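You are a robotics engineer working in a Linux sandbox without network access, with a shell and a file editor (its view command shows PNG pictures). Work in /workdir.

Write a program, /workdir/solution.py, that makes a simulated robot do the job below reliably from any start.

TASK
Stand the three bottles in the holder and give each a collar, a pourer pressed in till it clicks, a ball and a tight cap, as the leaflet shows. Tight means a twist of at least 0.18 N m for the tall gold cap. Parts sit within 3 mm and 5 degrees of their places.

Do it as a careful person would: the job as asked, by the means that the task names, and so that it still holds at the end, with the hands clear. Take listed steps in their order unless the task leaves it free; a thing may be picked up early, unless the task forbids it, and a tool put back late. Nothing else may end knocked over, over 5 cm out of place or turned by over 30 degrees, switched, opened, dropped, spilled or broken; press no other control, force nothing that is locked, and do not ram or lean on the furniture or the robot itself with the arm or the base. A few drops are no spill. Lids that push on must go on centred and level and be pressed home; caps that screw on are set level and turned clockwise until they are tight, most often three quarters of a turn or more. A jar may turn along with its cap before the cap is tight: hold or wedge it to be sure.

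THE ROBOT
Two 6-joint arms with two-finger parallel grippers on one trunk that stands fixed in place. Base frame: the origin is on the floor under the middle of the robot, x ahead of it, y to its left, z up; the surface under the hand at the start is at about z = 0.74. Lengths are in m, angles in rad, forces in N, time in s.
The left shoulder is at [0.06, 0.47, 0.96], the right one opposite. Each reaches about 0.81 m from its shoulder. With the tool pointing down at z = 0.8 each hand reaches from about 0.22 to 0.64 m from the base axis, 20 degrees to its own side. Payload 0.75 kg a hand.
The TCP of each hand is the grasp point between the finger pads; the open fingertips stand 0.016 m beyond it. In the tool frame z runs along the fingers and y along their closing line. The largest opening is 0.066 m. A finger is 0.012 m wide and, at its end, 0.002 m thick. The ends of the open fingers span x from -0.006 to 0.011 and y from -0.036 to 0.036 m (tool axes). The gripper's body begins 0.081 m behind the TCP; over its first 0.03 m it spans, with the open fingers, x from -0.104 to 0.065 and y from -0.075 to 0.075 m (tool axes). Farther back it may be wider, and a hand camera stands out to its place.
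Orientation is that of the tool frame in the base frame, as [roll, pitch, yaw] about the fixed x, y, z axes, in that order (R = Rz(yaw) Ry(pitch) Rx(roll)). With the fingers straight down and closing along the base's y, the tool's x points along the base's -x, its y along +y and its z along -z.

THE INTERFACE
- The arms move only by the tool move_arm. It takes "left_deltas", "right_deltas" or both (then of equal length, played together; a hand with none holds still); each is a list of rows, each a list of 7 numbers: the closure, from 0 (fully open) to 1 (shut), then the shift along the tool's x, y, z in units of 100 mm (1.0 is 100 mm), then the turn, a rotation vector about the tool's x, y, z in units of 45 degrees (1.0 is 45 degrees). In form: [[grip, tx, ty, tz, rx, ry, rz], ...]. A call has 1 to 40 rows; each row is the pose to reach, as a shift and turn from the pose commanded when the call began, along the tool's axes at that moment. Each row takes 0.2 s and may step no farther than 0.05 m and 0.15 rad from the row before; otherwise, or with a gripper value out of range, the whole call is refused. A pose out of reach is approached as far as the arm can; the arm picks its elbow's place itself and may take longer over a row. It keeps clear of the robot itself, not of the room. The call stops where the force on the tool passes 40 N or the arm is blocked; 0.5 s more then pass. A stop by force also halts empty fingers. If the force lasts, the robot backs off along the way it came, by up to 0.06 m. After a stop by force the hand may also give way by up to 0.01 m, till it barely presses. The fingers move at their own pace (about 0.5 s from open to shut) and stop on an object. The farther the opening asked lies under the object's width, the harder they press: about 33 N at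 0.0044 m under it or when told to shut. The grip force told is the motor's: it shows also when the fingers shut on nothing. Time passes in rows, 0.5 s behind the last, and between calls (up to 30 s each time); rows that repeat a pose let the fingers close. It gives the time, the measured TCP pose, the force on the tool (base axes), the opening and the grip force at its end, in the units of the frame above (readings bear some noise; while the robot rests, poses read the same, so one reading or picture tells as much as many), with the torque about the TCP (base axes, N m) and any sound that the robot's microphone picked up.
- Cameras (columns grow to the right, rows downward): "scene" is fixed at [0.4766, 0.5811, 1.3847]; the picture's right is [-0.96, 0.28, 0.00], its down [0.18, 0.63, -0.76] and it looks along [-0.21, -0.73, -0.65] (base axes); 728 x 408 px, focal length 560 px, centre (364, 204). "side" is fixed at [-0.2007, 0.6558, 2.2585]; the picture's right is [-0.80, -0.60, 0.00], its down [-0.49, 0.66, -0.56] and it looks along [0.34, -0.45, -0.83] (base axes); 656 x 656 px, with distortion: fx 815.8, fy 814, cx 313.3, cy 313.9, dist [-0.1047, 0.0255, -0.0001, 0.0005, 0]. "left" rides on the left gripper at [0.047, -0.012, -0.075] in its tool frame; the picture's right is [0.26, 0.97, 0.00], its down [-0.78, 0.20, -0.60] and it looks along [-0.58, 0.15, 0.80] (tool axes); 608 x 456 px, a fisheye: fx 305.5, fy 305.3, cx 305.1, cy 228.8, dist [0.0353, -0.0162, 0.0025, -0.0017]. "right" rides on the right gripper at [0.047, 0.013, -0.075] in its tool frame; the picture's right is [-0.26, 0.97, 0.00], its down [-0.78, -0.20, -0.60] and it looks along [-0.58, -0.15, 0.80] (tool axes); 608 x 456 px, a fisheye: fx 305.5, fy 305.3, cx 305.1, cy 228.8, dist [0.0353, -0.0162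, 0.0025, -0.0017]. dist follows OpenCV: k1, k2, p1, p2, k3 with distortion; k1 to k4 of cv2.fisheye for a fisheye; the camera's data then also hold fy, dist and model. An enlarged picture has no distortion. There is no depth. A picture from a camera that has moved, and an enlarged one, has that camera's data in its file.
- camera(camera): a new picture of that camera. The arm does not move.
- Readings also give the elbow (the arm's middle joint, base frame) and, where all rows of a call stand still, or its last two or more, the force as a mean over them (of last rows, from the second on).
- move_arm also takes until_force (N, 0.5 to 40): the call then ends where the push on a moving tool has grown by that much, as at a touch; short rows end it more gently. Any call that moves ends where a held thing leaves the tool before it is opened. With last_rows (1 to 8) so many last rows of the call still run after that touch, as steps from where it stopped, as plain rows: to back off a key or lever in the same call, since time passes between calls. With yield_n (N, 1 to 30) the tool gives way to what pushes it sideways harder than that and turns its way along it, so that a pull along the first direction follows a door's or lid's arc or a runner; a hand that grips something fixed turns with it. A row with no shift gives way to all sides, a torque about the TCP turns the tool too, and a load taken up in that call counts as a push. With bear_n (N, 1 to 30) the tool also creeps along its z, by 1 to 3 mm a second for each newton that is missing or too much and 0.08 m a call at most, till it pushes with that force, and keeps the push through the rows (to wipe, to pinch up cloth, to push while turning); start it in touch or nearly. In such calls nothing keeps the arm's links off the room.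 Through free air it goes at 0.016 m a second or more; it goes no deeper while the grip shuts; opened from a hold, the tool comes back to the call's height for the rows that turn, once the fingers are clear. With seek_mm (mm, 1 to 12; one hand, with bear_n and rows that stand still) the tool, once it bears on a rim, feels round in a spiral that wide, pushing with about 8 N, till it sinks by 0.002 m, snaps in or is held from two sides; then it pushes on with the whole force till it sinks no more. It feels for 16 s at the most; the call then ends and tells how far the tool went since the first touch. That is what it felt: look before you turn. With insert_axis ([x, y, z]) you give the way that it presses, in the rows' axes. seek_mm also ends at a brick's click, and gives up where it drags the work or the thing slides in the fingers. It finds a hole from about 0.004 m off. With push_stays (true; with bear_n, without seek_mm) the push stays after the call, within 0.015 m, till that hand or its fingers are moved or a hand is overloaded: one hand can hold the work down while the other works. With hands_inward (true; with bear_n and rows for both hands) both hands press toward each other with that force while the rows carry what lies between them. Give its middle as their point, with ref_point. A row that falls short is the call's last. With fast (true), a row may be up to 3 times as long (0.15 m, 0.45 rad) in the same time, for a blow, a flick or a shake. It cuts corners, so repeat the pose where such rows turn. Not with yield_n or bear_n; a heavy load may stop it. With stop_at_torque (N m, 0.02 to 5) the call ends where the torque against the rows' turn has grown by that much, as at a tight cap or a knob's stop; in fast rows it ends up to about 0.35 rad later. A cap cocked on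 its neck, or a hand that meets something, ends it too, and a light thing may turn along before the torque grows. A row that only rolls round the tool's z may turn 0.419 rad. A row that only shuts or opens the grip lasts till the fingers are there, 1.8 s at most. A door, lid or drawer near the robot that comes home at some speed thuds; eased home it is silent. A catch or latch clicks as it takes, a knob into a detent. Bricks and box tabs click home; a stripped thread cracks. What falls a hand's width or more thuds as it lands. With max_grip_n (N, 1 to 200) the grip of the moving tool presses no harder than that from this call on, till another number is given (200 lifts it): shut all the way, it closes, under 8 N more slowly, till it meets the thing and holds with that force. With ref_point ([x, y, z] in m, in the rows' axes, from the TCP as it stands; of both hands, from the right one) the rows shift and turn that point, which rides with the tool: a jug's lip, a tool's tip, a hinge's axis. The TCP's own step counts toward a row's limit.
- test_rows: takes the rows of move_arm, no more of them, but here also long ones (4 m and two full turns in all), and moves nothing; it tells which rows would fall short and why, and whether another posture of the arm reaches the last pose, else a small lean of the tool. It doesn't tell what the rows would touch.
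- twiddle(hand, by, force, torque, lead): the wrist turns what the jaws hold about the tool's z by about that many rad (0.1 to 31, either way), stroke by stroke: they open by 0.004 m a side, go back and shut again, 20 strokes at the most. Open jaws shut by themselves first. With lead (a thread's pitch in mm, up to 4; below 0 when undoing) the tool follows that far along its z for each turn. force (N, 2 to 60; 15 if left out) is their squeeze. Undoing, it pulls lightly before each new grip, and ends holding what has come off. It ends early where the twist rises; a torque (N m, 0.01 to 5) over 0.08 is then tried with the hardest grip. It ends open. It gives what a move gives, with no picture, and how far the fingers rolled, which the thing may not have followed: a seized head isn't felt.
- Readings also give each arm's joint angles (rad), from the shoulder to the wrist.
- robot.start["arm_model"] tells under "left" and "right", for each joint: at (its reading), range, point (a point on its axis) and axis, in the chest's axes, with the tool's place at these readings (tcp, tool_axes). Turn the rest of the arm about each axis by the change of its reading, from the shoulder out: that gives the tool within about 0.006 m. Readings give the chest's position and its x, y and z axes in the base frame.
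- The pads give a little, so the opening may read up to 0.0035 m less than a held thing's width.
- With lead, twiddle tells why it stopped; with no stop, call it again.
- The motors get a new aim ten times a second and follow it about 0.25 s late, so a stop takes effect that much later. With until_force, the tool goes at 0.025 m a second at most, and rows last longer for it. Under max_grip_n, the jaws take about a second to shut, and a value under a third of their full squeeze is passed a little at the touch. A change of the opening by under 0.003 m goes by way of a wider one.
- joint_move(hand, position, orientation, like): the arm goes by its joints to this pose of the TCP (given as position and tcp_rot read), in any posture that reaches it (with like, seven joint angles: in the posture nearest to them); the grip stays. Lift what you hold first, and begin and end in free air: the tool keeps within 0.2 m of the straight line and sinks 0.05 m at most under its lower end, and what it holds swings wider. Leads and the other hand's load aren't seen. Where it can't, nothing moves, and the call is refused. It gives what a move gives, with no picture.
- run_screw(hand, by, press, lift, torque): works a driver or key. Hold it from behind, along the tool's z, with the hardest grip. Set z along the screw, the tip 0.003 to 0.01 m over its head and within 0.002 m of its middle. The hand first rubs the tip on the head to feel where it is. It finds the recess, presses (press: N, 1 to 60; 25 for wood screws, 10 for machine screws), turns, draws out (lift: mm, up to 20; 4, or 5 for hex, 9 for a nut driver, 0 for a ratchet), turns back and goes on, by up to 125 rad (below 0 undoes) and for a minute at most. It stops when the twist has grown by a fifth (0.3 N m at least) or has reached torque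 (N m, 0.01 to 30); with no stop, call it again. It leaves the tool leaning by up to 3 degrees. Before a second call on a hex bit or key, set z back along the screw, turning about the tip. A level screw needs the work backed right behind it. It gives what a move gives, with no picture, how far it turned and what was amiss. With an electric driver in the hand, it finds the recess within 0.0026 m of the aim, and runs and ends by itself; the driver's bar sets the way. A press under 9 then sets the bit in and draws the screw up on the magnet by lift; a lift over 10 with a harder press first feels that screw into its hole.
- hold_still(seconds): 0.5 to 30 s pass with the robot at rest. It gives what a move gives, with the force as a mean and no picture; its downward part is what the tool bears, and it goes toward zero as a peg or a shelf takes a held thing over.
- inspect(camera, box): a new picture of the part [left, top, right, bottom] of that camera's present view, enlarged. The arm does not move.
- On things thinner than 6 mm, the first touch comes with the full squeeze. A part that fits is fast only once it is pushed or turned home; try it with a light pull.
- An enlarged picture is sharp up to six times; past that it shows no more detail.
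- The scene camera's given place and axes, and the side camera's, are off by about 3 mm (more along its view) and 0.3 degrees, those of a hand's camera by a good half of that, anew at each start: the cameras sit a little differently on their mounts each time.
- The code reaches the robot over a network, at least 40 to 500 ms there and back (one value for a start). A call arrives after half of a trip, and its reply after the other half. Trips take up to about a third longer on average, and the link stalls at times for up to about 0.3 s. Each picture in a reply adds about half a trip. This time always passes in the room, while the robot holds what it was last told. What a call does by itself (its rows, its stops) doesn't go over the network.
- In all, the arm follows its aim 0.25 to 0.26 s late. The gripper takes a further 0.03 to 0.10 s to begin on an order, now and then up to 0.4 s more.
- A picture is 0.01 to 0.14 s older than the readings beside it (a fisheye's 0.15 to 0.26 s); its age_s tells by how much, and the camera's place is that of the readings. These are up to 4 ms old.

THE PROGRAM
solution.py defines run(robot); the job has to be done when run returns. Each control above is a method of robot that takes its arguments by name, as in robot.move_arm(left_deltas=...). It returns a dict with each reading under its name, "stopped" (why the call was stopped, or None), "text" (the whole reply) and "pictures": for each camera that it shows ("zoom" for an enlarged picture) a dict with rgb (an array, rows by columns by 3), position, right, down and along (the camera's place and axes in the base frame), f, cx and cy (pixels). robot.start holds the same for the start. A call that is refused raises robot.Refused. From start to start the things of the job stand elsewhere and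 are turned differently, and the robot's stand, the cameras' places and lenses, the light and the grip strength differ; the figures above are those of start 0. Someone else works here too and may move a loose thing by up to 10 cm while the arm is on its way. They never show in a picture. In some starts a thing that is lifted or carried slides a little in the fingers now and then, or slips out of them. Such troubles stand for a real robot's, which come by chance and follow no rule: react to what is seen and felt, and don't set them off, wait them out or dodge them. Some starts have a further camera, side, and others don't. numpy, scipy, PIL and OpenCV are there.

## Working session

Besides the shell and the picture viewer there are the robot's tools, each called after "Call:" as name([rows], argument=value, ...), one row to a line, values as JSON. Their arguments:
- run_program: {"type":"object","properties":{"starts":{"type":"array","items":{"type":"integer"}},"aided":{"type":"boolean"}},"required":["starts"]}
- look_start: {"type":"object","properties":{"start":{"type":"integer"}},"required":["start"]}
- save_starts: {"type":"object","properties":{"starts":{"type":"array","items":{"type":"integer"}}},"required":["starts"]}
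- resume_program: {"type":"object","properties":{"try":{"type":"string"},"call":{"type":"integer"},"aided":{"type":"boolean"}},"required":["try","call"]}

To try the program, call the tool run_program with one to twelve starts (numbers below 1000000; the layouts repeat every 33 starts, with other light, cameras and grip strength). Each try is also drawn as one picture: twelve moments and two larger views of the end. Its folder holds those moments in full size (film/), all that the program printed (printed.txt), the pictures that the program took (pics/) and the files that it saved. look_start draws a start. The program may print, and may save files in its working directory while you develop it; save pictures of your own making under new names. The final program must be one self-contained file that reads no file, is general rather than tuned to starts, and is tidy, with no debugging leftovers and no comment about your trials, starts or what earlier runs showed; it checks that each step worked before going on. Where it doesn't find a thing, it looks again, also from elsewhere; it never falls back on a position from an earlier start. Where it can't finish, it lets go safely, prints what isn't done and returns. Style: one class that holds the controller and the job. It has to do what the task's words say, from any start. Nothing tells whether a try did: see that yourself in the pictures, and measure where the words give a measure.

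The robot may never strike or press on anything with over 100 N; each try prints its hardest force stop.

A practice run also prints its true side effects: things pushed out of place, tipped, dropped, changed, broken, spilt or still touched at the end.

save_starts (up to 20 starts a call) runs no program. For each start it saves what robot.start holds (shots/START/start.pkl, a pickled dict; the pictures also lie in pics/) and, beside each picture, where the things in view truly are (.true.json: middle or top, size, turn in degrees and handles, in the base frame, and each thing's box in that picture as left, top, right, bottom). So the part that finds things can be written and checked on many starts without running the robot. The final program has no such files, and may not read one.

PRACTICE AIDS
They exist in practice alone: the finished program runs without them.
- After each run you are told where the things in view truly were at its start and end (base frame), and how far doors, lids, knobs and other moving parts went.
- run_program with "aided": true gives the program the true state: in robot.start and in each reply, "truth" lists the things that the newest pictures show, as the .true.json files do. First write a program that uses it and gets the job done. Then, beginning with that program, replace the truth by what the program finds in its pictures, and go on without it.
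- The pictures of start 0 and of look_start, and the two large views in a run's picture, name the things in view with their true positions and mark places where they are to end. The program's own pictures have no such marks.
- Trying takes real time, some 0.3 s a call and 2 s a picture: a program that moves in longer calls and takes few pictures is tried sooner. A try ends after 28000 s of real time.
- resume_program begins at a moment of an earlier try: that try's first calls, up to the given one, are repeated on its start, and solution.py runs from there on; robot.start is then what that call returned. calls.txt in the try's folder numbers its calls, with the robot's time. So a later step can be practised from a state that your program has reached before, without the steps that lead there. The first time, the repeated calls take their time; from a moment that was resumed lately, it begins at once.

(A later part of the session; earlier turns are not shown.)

Call:
run_program(starts=[221,225,200,207,213,216,218,222,224,227,228,199])

```text
start 221: the program ran to its end; ended at 1232 s after 549 calls; force stops 0; side effects: none; picture: runs/045_start221/film.png
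truly, at the start (base frame, m): small red bottle middle [0.395, 0.24, 0.815], turned 31.0 degrees; neck collar middle [0.559, -0.326, 0.746], turned 158.0 degrees; valve ball middle [0.255, -0.08, 0.746], turned 150.0 degrees; small red bottle middle [0.501, 0.141, 0.815], turned -178.0 degrees; neck collar middle [0.611, -0.16, 0.746], turned -106.0 degrees; valve ball middle [0.5, 0.035, 0.746], turned 53.0 degrees; small red bottle middle [0.483, 0.334, 0.815], turned 18.0 degrees; neck collar middle [0.53, -0.407, 0.746], turned -126.0 degrees; valve ball middle [0.404, 0.063, 0.752], turned 73.0 degrees; pourer middle [0.309, -0.039, 0.753], turned 25.0 degrees; tall gold cap middle [0.549, 0.043, 0.759], turned -47.0 degrees; pourer middle [0.369, -0.392, 0.753], turned -36.0 degrees; tall gold cap middle [0.537, -0.229, 0.759], turned 28.0 degrees; pourer middle [0.442, -0.426, 0.753], turned 149.0 degrees; tall gold cap middle [0.651, -0.353, 0.759], turned 115.0 degrees; ball rest middle [0.535, -0.08, 0.744], turned -90.0 degrees
truly, at the end (base frame, m): small red bottle middle [0.409, 0.042, 0.821], turned -171.0 degrees; neck collar middle [0.41, -0.142, 0.872], turned 1.0 degrees; valve ball middle [0.409, -0.142, 0.906], turned -85.0 degrees; small red bottle middle [0.41, -0.051, 0.821], turned -26.0 degrees; neck collar middle [0.409, 0.042, 0.872], turned 100.0 degrees; valve ball middle [0.409, -0.05, 0.906], turned -158.0 degrees; small red bottle middle [0.41, -0.142, 0.821], turned 161.0 degrees; neck collar middle [0.409, -0.05, 0.872], turned 89.0 degrees; valve ball middle [0.409, 0.041, 0.906], turned -47.0 degrees; pourer middle [0.409, 0.042, 0.898], turned 164.0 degrees; tall gold cap middle [0.409, 0.042, 0.898], turned -70.0 degrees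; pourer middle [0.41, -0.142, 0.898], turned 165.0 degrees; tall gold cap middle [0.41, -0.142, 0.898], turned 35.0 degrees; pourer middle [0.41, -0.051, 0.898], turned 16.0 degrees; tall gold cap middle [0.41, -0.051, 0.898], turned 128.0 degrees
Trying again: a cap is not where it was.
All three bottles are finished.

start 225: the program ran to its end; ended at 1200 s after 616 calls; force stops 0; side effects: none; picture: runs/045_start225/film.png
truly, at the start (base frame, m): small red bottle middle [0.582, 0.198, 0.815], turned -122.0 degrees; neck collar middle [0.317, -0.07, 0.746], turned 154.0 degrees; valve ball middle [0.513, -0.017, 0.746], turned -2.0 degrees; small red bottle middle [0.474, 0.134, 0.815], turned -135.0 degrees; neck collar middle [0.43, -0.31, 0.746], turned -55.0 degrees; valve ball middle [0.235, -0.115, 0.746], turned 65.0 degrees; small red bottle middle [0.417, 0.265, 0.815], turned 64.0 degrees; neck collar middle [0.568, -0.438, 0.746], turned -92.0 degrees; valve ball middle [0.411, -0.032, 0.752], turned -98.0 degrees; pourer middle [0.465, -0.198, 0.753], turned 112.0 degrees; tall gold cap middle [0.492, -0.448, 0.759], turned 24.0 degrees; pourer middle [0.539, -0.244, 0.753], turned -146.0 degrees; tall gold cap middle [0.328, -0.284, 0.759], turned -119.0 degrees; pourer middle [0.303, -0.218, 0.753], turned 144.0 degrees; tall gold cap middle [0.595, -0.076, 0.759], turned -114.0 degrees; ball rest middle [0.535, -0.13, 0.744], turned -90.0 degrees
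truly, at the end (base frame, m): small red bottle middle [0.409, -0.101, 0.821], turned 81.0 degrees; neck collar middle [0.409, -0.101, 0.872], turned -29.0 degrees; valve ball middle [0.409, -0.1, 0.906], turned 164.0 degrees; small red bottle middle [0.41, -0.192, 0.821], turned 30.0 degrees; neck collar middle [0.409, -0.009, 0.872], turned 120.0 degrees; valve ball middle [0.41, -0.193, 0.906], turned -141.0 degrees; small red bottle middle [0.409, -0.008, 0.821], turned 79.0 degrees; neck collar middle [0.41, -0.192, 0.872], turned 121.0 degrees; valve ball middle [0.41, -0.008, 0.906], turned 154.0 degrees; pourer middle [0.409, -0.101, 0.898], turned -51.0 degrees; tall gold cap middle [0.409, -0.101, 0.898], turned 61.0 degrees; pourer middle [0.409, -0.008, 0.898], turned -7.0 degrees; tall gold cap middle [0.41, -0.192, 0.898], turned -123.0 degrees; pourer middle [0.41, -0.192, 0.898], turned -38.0 degrees; tall gold cap middle [0.409, -0.008, 0.898], turned -115.0 degrees
All three bottles are finished.

start 200: the program ran to its end; ended at 917 s after 453 calls; force stops 0; side effects: none; picture: runs/045_start200/film.png
truly, at the start (base frame, m): small red bottle middle [0.259, 0.01, 0.815], turned 25.0 degrees; neck collar middle [0.514, -0.193, 0.746], turned 164.0 degrees; valve ball middle [0.372, -0.227, 0.746], turned -39.0 degrees; small red bottle middle [0.52, 0.094, 0.815], turned -154.0 degrees; neck collar middle [0.345, -0.511, 0.746], turned 42.0 degrees; valve ball middle [0.458, -0.109, 0.746], turned -171.0 degrees; small red bottle middle [0.252, 0.133, 0.815], turned 22.0 degrees; neck collar middle [0.22, -0.605, 0.746], turned -107.0 degrees; valve ball middle [0.409, -0.419, 0.746], turned -154.0 degrees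; pourer middle [0.329, -0.447, 0.753], turned 96.0 degrees; tall gold cap middle [0.418, -0.019, 0.759], turned -46.0 degrees; pourer middle [0.386, -0.374, 0.753], turned 45.0 degrees; tall gold cap middle [0.503, -0.42, 0.759], turned 78.0 degrees; pourer middle [0.52, -0.486, 0.753], turned -166.0 degrees; tall gold cap middle [0.268, -0.401, 0.759], turned 84.0 degrees; ball rest middle [0.435, -0.23, 0.744], turned -90.0 degrees
truly, at the end (base frame, m): small red bottle middle [0.309, -0.2, 0.821], turned -174.0 degrees; neck collar middle [0.31, -0.201, 0.872], turned -25.0 degrees; valve ball middle [0.311, -0.291, 0.906], turned 71.0 degrees; small red bottle middle [0.31, -0.108, 0.821], turned -17.0 degrees; neck collar middle [0.31, -0.291, 0.872], turned -94.0 degrees; valve ball middle [0.309, -0.2, 0.906], turned 10.0 degrees; small red bottle middle [0.31, -0.291, 0.821], turned 167.0 degrees; neck collar middle [0.31, -0.108, 0.872], turned 138.0 degrees; valve ball middle [0.31, -0.109, 0.906], turned 28.0 degrees; pourer middle [0.309, -0.2, 0.898], turned -42.0 degrees; tall gold cap middle [0.309, -0.2, 0.898], turned -56.0 degrees; pourer middle [0.31, -0.108, 0.898], turned -110.0 degrees; tall gold cap middle [0.31, -0.108, 0.898], turned 106.0 degrees; pourer middle [0.31, -0.291, 0.898], turned 48.0 degrees; tall gold cap middle [0.31, -0.291, 0.898], turned 88.0 degrees
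All three bottles are finished.

start 207: the program ran to its end; ended at 924 s after 516 calls; force stops 0; side effects: none; picture: runs/045_start207/film.png
truly, at the start (base frame, m): small red bottle middle [0.508, 0.09, 0.815], turned -175.0 degrees; neck collar middle [0.469, -0.31, 0.746], turned 76.0 degrees; valve ball middle [0.295, 0.178, 0.746], turned -60.0 degrees; small red bottle middle [0.378, 0.235, 0.815], turned 37.0 degrees; neck collar middle [0.28, -0.325, 0.746], turned -162.0 degrees; valve ball middle [0.398, -0.329, 0.746], turned -151.0 degrees; small red bottle middle [0.246, 0.07, 0.815], turned 156.0 degrees; neck collar middle [0.303, -0.228, 0.746], turned 20.0 degrees; valve ball middle [0.584, -0.37, 0.746], turned 20.0 degrees; pourer middle [0.442, 0.048, 0.753], turned 74.0 degrees; tall gold cap middle [0.21, -0.074, 0.759], turned 52.0 degrees; pourer middle [0.548, -0.435, 0.753], turned 104.0 degrees; tall gold cap middle [0.451, -0.206, 0.759], turned 24.0 degrees; pourer middle [0.246, -0.386, 0.753], turned -101.0 degrees; tall gold cap middle [0.535, -0.275, 0.759], turned -152.0 degrees; ball rest middle [0.485, -0.08, 0.744], turned -90.0 degrees
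truly, at the end (base frame, m): small red bottle middle [0.36, -0.05, 0.821], turned -10.0 degrees; neck collar middle [0.359, -0.05, 0.872], turned -70.0 degrees; valve ball middle [0.36, 0.043, 0.906], turned 133.0 degrees; small red bottle middle [0.36, 0.042, 0.821], turned -156.0 degrees; neck collar middle [0.361, 0.042, 0.872], turned 151.0 degrees; valve ball middle [0.361, -0.142, 0.906], turned 51.0 degrees; small red bottle middle [0.361, -0.142, 0.821], turned -57.0 degrees; neck collar middle [0.361, -0.142, 0.872], turned -176.0 degrees; valve ball middle [0.36, -0.05, 0.906], turned -146.0 degrees; pourer middle [0.36, 0.042, 0.898], turned -110.0 degrees; tall gold cap middle [0.36, 0.042, 0.898], turned -41.0 degrees; pourer middle [0.36, -0.05, 0.898], turned -21.0 degrees; tall gold cap middle [0.36, -0.05, 0.898], turned 43.0 degrees; pourer middle [0.361, -0.142, 0.898], turned 92.0 degrees; tall gold cap middle [0.361, -0.142, 0.898], turned -142.0 degrees
All three bottles are finished.

start 213: the program ran to its end; ended at 929 s after 527 calls; force stops 0; side effects: none; picture: runs/045_start213/film.png
truly, at the start (base frame, m): small red bottle middle [0.479, 0.165, 0.815], turned 76.0 degrees; neck collar middle [0.445, -0.292, 0.746], turned 148.0 degrees; valve ball middle [0.611, -0.286, 0.746], turned -31.0 degrees; small red bottle middle [0.572, 0.136, 0.815], turned 155.0 degrees; neck collar middle [0.547, -0.415, 0.746], turned 99.0 degrees; valve ball middle [0.513, -0.339, 0.746], turned 101.0 degrees; small red bottle middle [0.268, 0.017, 0.815], turned 29.0 degrees; neck collar middle [0.277, -0.222, 0.746], turned 95.0 degrees; valve ball middle [0.363, 0.06, 0.746], turned -149.0 degrees; pourer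 middle [0.251, -0.137, 0.753], turned 116.0 degrees; tall gold cap middle [0.322, -0.115, 0.759], turned -43.0 degrees; pourer middle [0.341, -0.487, 0.753], turned -15.0 degrees; tall gold cap middle [0.518, 0.044, 0.759], turned -74.0 degrees; pourer middle [0.55, -0.289, 0.753], turned 47.0 degrees; tall gold cap middle [0.31, -0.426, 0.759], turned -150.0 degrees; ball rest middle [0.535, -0.13, 0.744], turned -90.0 degrees
truly, at the end (base frame, m): small red bottle middle [0.41, -0.009, 0.821], turned 114.0 degrees; neck collar middle [0.409, -0.009, 0.872], turned -39.0 degrees; valve ball middle [0.41, -0.1, 0.906], turned -155.0 degrees; small red bottle middle [0.41, -0.101, 0.821], turned -13.0 degrees; neck collar middle [0.409, -0.1, 0.872], turned -46.0 degrees; valve ball middle [0.41, -0.193, 0.906], turned -39.0 degrees; small red bottle middle [0.41, -0.193, 0.821], turned -179.0 degrees; neck collar middle [0.409, -0.192, 0.872], turned -92.0 degrees; valve ball middle [0.41, -0.008, 0.906], turned -21.0 degrees; pourer middle [0.41, -0.009, 0.898], turned -177.0 degrees; tall gold cap middle [0.41, -0.101, 0.898], turned -85.0 degrees; pourer middle [0.41, -0.101, 0.898], turned -153.0 degrees; tall gold cap middle [0.41, -0.009, 0.898], turned -96.0 degrees; pourer middle [0.41, -0.193, 0.898], turned -111.0 degrees; tall gold cap middle [0.41, -0.193, 0.898], turned -124.0 degrees
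Trying again: a cap is not where it was.
Trying again: a cap is not where it was.
All three bottles are finished.

start 216: the program ran to its end; ended at 1127 s after 528 calls; force stops 0; side effects: none; picture: runs/045_start216/film.png
truly, at the start (base frame, m): small red bottle middle [0.352, 0.223, 0.815], turned -1.0 degrees; neck collar middle [0.433, -0.393, 0.746], turned -162.0 degrees; valve ball middle [0.324, 0.115, 0.746], turned -70.0 degrees; small red bottle middle [0.386, -0.157, 0.815], turned 59.0 degrees; neck collar middle [0.509, -0.38, 0.746], turned 38.0 degrees; valve ball middle [0.457, -0.287, 0.746], turned -132.0 degrees; small red bottle middle [0.381, 0.031, 0.815], turned -55.0 degrees; neck collar middle [0.602, -0.443, 0.746], turned -87.0 degrees; valve ball middle [0.382, -0.411, 0.746], turned -50.0 degrees; pourer middle [0.494, -0.447, 0.753], turned -82.0 degrees; tall gold cap middle [0.653, -0.381, 0.759], turned -37.0 degrees; pourer middle [0.362, -0.039, 0.753], turned -5.0 degrees; tall gold cap middle [0.302, -0.518, 0.759], turned 48.0 degrees; pourer middle [0.548, -0.256, 0.753], turned 0.0 degrees; tall gold cap middle [0.4, -0.31, 0.759], turned 5.0 degrees; ball rest middle [0.585, -0.13, 0.744], turned -90.0 degrees
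truly, at the end (base frame, m): small red bottle middle [0.46, -0.008, 0.821], turned 52.0 degrees; neck collar middle [0.46, -0.193, 0.872], turned 39.0 degrees; valve ball middle [0.461, -0.008, 0.906], turned 119.0 degrees; small red bottle middle [0.46, -0.1, 0.821], turned -136.0 degrees; neck collar middle [0.46, -0.101, 0.872], turned -127.0 degrees; valve ball middle [0.46, -0.101, 0.906], turned -6.0 degrees; small red bottle middle [0.46, -0.193, 0.821], turned 98.0 degrees; neck collar middle [0.459, -0.008, 0.872], turned 144.0 degrees; valve ball middle [0.46, -0.192, 0.906], turned -151.0 degrees; pourer middle [0.46, -0.193, 0.898], turned 130.0 degrees; tall gold cap middle [0.46, -0.008, 0.898], turned 7.0 degrees; pourer middle [0.46, -0.1, 0.898], turned 154.0 degrees; tall gold cap middle [0.46, -0.193, 0.898], turned 81.0 degrees; pourer middle [0.46, -0.008, 0.898], turned 132.0 degrees; tall gold cap middle [0.46, -0.1, 0.898], turned 1.0 degrees
All three bottles are finished.

start 218: the program ran to its end; ended at 1102 s after 520 calls; force stops 0; side effects: none; picture: runs/045_start218/film.png
truly, at the start (base frame, m): small red bottle middle [0.415, 0.152, 0.815], turned 24.0 degrees; neck collar middle [0.534, -0.42, 0.746], turned 123.0 degrees; valve ball middle [0.228, -0.071, 0.746], turned -85.0 degrees; small red bottle middle [0.515, 0.199, 0.815], turned 10.0 degrees; neck collar middle [0.216, -0.26, 0.746], turned 48.0 degrees; valve ball middle [0.437, 0.056, 0.746], turned -2.0 degrees; small red bottle middle [0.56, 0.014, 0.815], turned 37.0 degrees; neck collar middle [0.402, -0.381, 0.746], turned -92.0 degrees; valve ball middle [0.436, -0.082, 0.746], turned -74.0 degrees; pourer middle [0.483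, -0.249, 0.753], turned -178.0 degrees; tall gold cap middle [0.309, -0.288, 0.759], turned 71.0 degrees; pourer middle [0.43, -0.007, 0.753], turned 108.0 degrees; tall gold cap middle [0.571, -0.183, 0.759], turned 84.0 degrees; pourer middle [0.318, -0.363, 0.753], turned -59.0 degrees; tall gold cap middle [0.508, -0.31, 0.759], turned 31.0 degrees; ball rest middle [0.485, -0.13, 0.744], turned -90.0 degrees
truly, at the end (base frame, m): small red bottle middle [0.36, -0.008, 0.821], turned -154.0 degrees; neck collar middle [0.36, -0.192, 0.872], turned -29.0 degrees; valve ball middle [0.359, -0.1, 0.906], turned 66.0 degrees; small red bottle middle [0.36, -0.101, 0.821], turned -153.0 degrees; neck collar middle [0.36, -0.008, 0.872], turned 170.0 degrees; valve ball middle [0.361, -0.008, 0.906], turned -177.0 degrees; small red bottle middle [0.36, -0.192, 0.821], turned -125.0 degrees; neck collar middle [0.359, -0.101, 0.872], turned 121.0 degrees; valve ball middle [0.36, -0.191, 0.906], turned 73.0 degrees; pourer middle [0.36, -0.192, 0.898], turned 11.0 degrees; tall gold cap middle [0.36, -0.101, 0.898], turned 69.0 degrees; pourer middle [0.36, -0.008, 0.898], turned -109.0 degrees; tall gold cap middle [0.36, -0.008, 0.898], turned 108.0 degrees; pourer middle [0.36, -0.101, 0.898], turned 148.0 degrees; tall gold cap middle [0.36, -0.192, 0.898], turned 30.0 degrees
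All three bottles are finished.

start 222: the program ran to its end; ended at 1043 s after 559 calls; force stops 0; side effects: none; picture: runs/045_start222/film.png
truly, at the start (base frame, m): small red bottle middle [0.419, 0.288, 0.815], turned -136.0 degrees; neck collar middle [0.314, -0.283, 0.746], turned -155.0 degrees; valve ball middle [0.568, 0.004, 0.746], turned -143.0 degrees; small red bottle middle [0.444, 0.169, 0.815], turned 27.0 degrees; neck collar middle [0.416, -0.425, 0.746], turned -59.0 degrees; valve ball middle [0.452, 0.051, 0.746], turned 129.0 degrees; small red bottle middle [0.304, -0.115, 0.815], turned -6.0 degrees; neck collar middle [0.342, -0.453, 0.746], turned -58.0 degrees; valve ball middle [0.501, 0.045, 0.746], turned 176.0 degrees; pourer middle [0.379, -0.21, 0.753], turned -3.0 degrees; tall gold cap middle [0.377, -0.077, 0.759], turned -156.0 degrees; pourer middle [0.411, -0.611, 0.753], turned 53.0 degrees; tall gold cap middle [0.621, -0.383, 0.759], turned 148.0 degrees; pourer middle [0.534, -0.298, 0.753], turned 68.0 degrees; tall gold cap middle [0.557, -0.525, 0.759], turned -169.0 degrees; ball rest middle [0.585, -0.18, 0.744], turned -90.0 degrees
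truly, at the end (base frame, m): small red bottle middle [0.46, -0.15, 0.821], turned 5.0 degrees; neck collar middle [0.459, -0.059, 0.872], turned 76.0 degrees; valve ball middle [0.46, -0.058, 0.906], turned -169.0 degrees; small red bottle middle [0.46, -0.058, 0.821], turned -172.0 degrees; neck collar middle [0.46, -0.243, 0.872], turned 134.0 degrees; valve ball middle [0.46, -0.242, 0.906], turned 25.0 degrees; small red bottle middle [0.46, -0.242, 0.821], turned 146.0 degrees; neck collar middle [0.46, -0.151, 0.872], turned 159.0 degrees; valve ball middle [0.459, -0.15, 0.906], turned 120.0 degrees; pourer middle [0.46, -0.058, 0.898], turned 177.0 degrees; tall gold cap middle [0.46, -0.15, 0.898], turned 174.0 degrees; pourer middle [0.46, -0.15, 0.898], turned -77.0 degrees; tall gold cap middle [0.46, -0.058, 0.898], turned 159.0 degrees; pourer middle [0.46, -0.242, 0.898], turned -99.0 degrees; tall gold cap middle [0.46, -0.242, 0.898], turned -148.0 degrees
Trying again: a collar is not where it was.
All three bottles are finished.

start 224: the program ran to its end; ended at 948 s after 485 calls; force stops 0; side effects: none; picture: runs/045_start224/film.png
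truly, at the start (base frame, m): small red bottle middle [0.295, 0.019, 0.815], turned 91.0 degrees; neck collar middle [0.311, -0.125, 0.746], turned -50.0 degrees; valve ball middle [0.59, -0.038, 0.746], turned -45.0 degrees; small red bottle middle [0.419, 0.04, 0.815], turned -177.0 degrees; neck collar middle [0.367, -0.648, 0.746], turned -94.0 degrees; valve ball middle [0.572, -0.083, 0.746], turned 154.0 degrees; small red bottle middle [0.527, 0.133, 0.815], turned 54.0 degrees; neck collar middle [0.416, -0.505, 0.746], turned 143.0 degrees; valve ball middle [0.33, -0.433, 0.746], turned -92.0 degrees; pourer middle [0.24, -0.259, 0.753], turned -149.0 degrees; tall gold cap middle [0.656, -0.53, 0.759], turned -37.0 degrees; pourer middle [0.33, -0.274, 0.753], turned 40.0 degrees; tall gold cap middle [0.543, -0.369, 0.759], turned 149.0 degrees; pourer middle [0.257, -0.441, 0.753], turned 31.0 degrees; tall gold cap middle [0.474, -0.261, 0.759], turned 79.0 degrees; ball rest middle [0.535, -0.23, 0.744], turned -90.0 degrees
truly, at the end (base frame, m): small red bottle middle [0.409, -0.292, 0.821], turned -130.0 degrees; neck collar middle [0.409, -0.292, 0.872], turned 97.0 degrees; valve ball middle [0.409, -0.293, 0.906], turned 130.0 degrees; small red bottle middle [0.41, -0.2, 0.821], turned -20.0 degrees; neck collar middle [0.409, -0.2, 0.872], turned 152.0 degrees; valve ball middle [0.411, -0.2, 0.906], turned 13.0 degrees; small red bottle middle [0.41, -0.109, 0.821], turned -136.0 degrees; neck collar middle [0.41, -0.109, 0.872], turned 12.0 degrees; valve ball middle [0.409, -0.108, 0.906], turned 89.0 degrees; pourer middle [0.409, -0.292, 0.898], turned 9.0 degrees; tall gold cap middle [0.41, -0.109, 0.898], turned 3.0 degrees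; pourer middle [0.41, -0.109, 0.898], turned -132.0 degrees; tall gold cap middle [0.409, -0.292, 0.898], turned 157.0 degrees; pourer middle [0.41, -0.2, 0.898], turned -122.0 degrees; tall gold cap middle [0.41, -0.2, 0.898], turned 77.0 degrees
All three bottles are finished.

start 227: the program ran to its end; ended at 914 s after 507 calls; force stops 0; side effects: none; picture: runs/045_start227/film.png
truly, at the start (base frame, m): small red bottle middle [0.267, 0.065, 0.815], turned 98.0 degrees; neck collar middle [0.373, -0.343, 0.746], turned -74.0 degrees; valve ball middle [0.571, 0.19, 0.746], turned -50.0 degrees; small red bottle middle [0.443, 0.19, 0.815], turned -74.0 degrees; neck collar middle [0.495, -0.537, 0.746], turned -84.0 degrees; valve ball middle [0.264, -0.103, 0.746], turned 102.0 degrees; small red bottle middle [0.529, 0.053, 0.815], turned -75.0 degrees; neck collar middle [0.564, -0.302, 0.746], turned -76.0 degrees; valve ball middle [0.262, -0.357, 0.746], turned -124.0 degrees; pourer middle [0.499, -0.325, 0.753], turned -59.0 degrees; tall gold cap middle [0.31, -0.117, 0.759], turned -18.0 degrees; pourer middle [0.552, -0.433, 0.753], turned -51.0 degrees; tall gold cap middle [0.611, -0.213, 0.759], turned 76.0 degrees; pourer middle [0.63, -0.333, 0.753], turned 140.0 degrees; tall gold cap middle [0.25, -0.195, 0.759], turned 175.0 degrees; ball rest middle [0.535, -0.13, 0.744], turned -90.0 degrees
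truly, at the end (base frame, m): small red bottle middle [0.411, -0.192, 0.821], turned -121.0 degrees; neck collar middle [0.41, -0.192, 0.872], turned 117.0 degrees; valve ball middle [0.409, -0.008, 0.906], turned 123.0 degrees; small red bottle middle [0.41, -0.008, 0.821], turned -23.0 degrees; neck collar middle [0.41, -0.009, 0.872], turned 164.0 degrees; valve ball middle [0.411, -0.192, 0.906], turned -131.0 degrees; small red bottle middle [0.411, -0.1, 0.821], turned 124.0 degrees; neck collar middle [0.411, -0.1, 0.872], turned 132.0 degrees; valve ball middle [0.411, -0.1, 0.906], turned 56.0 degrees; pourer middle [0.411, -0.1, 0.898], turned 150.0 degrees; tall gold cap middle [0.411, -0.192, 0.898], turned -57.0 degrees; pourer middle [0.411, -0.192, 0.898], turned 149.0 degrees; tall gold cap middle [0.411, -0.1, 0.898], turned 88.0 degrees; pourer middle [0.41, -0.008, 0.898], turned 12.0 degrees; tall gold cap middle [0.41, -0.008, 0.898], turned 138.0 degrees
All three bottles are finished.

start 228: the program ran to its end; ended at 1037 s after 536 calls; force stops 0; side effects: none; picture: runs/045_start228/film.png
truly, at the start (base frame, m): small red bottle middle [0.233, 0.042, 0.815], turned 36.0 degrees; neck collar middle [0.215, -0.322, 0.746], turned -123.0 degrees; valve ball middle [0.218, -0.226, 0.746], turned 163.0 degrees; small red bottle middle [0.483, 0.071, 0.815], turned 4.0 degrees; neck collar middle [0.223, -0.168, 0.746], turned 131.0 degrees; valve ball middle [0.306, -0.273, 0.746], turned -86.0 degrees; small red bottle middle [0.245, -0.06, 0.815], turned 146.0 degrees; neck collar middle [0.403, -0.494, 0.746], turned 34.0 degrees; valve ball middle [0.422, 0.034, 0.746], turned 95.0 degrees; pourer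 middle [0.427, -0.037, 0.753], turned 117.0 degrees; tall gold cap middle [0.459, -0.356, 0.759], turned -152.0 degrees; pourer middle [0.297, -0.184, 0.753], turned -69.0 degrees; tall gold cap middle [0.381, -0.367, 0.759], turned -154.0 degrees; pourer middle [0.222, -0.398, 0.753], turned 2.0 degrees; tall gold cap middle [0.537, -0.51, 0.759], turned -12.0 degrees; leaflet middle [0.654, -0.237, 0.873], turned -96.0 degrees
truly, at the end (base frame, m): small red bottle middle [0.36, -0.151, 0.821], turned -166.0 degrees; neck collar middle [0.361, -0.243, 0.872], turned 47.0 degrees; valve ball middle [0.361, -0.242, 0.906], turned -55.0 degrees; small red bottle middle [0.36, -0.059, 0.821], turned 154.0 degrees; neck collar middle [0.359, -0.058, 0.872], turned -57.0 degrees; valve ball middle [0.359, -0.151, 0.906], turned 48.0 degrees; small red bottle middle [0.36, -0.243, 0.821], turned -72.0 degrees; neck collar middle [0.359, -0.15, 0.872], turned -100.0 degrees; valve ball middle [0.359, -0.058, 0.906], turned -153.0 degrees; pourer middle [0.36, -0.059, 0.898], turned -72.0 degrees; tall gold cap middle [0.36, -0.243, 0.898], turned -149.0 degrees; pourer middle [0.36, -0.151, 0.898], turned 58.0 degrees; tall gold cap middle [0.36, -0.059, 0.898], turned -131.0 degrees; pourer middle [0.36, -0.243, 0.898], turned -165.0 degrees; tall gold cap middle [0.36, -0.151, 0.898], turned 27.0 degrees
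All three bottles are finished.

start 199: the program ran to its end; ended at 965 s after 523 calls; force stops 0; side effects: none; picture: runs/045_start199/film.png
truly, at the start (base frame, m): small red bottle middle [0.433, 0.379, 0.815], turned -156.0 degrees; neck collar middle [0.307, -0.264, 0.746], turned -79.0 degrees; valve ball middle [0.496, 0.232, 0.746], turned -103.0 degrees; small red bottle middle [0.28, 0.01, 0.815], turned 165.0 degrees; neck collar middle [0.28, -0.079, 0.746], turned 0.0 degrees; valve ball middle [0.35, -0.249, 0.746], turned -74.0 degrees; small red bottle middle [0.515, 0.06, 0.815], turned -48.0 degrees; neck collar middle [0.305, -0.184, 0.746], turned -97.0 degrees; valve ball middle [0.443, -0.358, 0.746], turned -62.0 degrees; pourer middle [0.483, -0.23, 0.753], turned -94.0 degrees; tall gold cap middle [0.474, -0.152, 0.759], turned -18.0 degrees; pourer middle [0.236, -0.217, 0.753], turned 4.0 degrees; tall gold cap middle [0.48, -0.305, 0.759], turned -140.0 degrees; pourer middle [0.626, -0.416, 0.753], turned -97.0 degrees; tall gold cap middle [0.483, -0.425, 0.759], turned 68.0 degrees; ball rest middle [0.535, -0.13, 0.744], turned -90.0 degrees
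truly, at the end (base frame, m): small red bottle middle [0.409, -0.008, 0.821], turned -153.0 degrees; neck collar middle [0.409, -0.192, 0.872], turned 88.0 degrees; valve ball middle [0.409, -0.008, 0.906], turned 123.0 degrees; small red bottle middle [0.41, -0.192, 0.821], turned -54.0 degrees; neck collar middle [0.409, -0.008, 0.872], turned 85.0 degrees; valve ball middle [0.409, -0.191, 0.906], turned 134.0 degrees; small red bottle middle [0.411, -0.1, 0.821], turned 155.0 degrees; neck collar middle [0.411, -0.1, 0.872], turned 76.0 degrees; valve ball middle [0.411, -0.099, 0.906], turned 129.0 degrees; pourer middle [0.41, -0.192, 0.898], turned 88.0 degrees; tall gold cap middle [0.41, -0.192, 0.898], turned -33.0 degrees; pourer middle [0.409, -0.008, 0.898], turned 117.0 degrees; tall gold cap middle [0.409, -0.008, 0.898], turned 99.0 degrees; pourer middle [0.411, -0.1, 0.898], turned 116.0 degrees; tall gold cap middle [0.411, -0.1, 0.898], turned 92.0 degrees
Trying again: a collar is not where it was.
All three bottles are finished.
```

```bash
cd /workdir; cp solution.py bak/final_045.py; ls runs/045_start213; grep -ci "left the tool\|leaves the tool\|thud" runs/045_*/calls.txt; head -5 runs/045_start213/calls.txt | cut -c1-200
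```

```text
calls.txt
film
film.png
pics
printed.txt
solution.py
runs/045_start199/calls.txt:0
runs/045_start200/calls.txt:0
runs/045_start207/calls.txt:0
runs/045_start213/calls.txt:0
runs/045_start216/calls.txt:0
runs/045_start218/calls.txt:0
runs/045_start221/calls.txt:0
runs/045_start222/calls.txt:0
runs/045_start224/calls.txt:0
runs/045_start225/calls.txt:0
runs/045_start227/calls.txt:0
runs/045_start228/calls.txt:0
1 2.3 s joint_move
2 4.5 s joint_move
3 6.7 s move_arm
4 6.7 s camera
5 10.1 s move_arm
```

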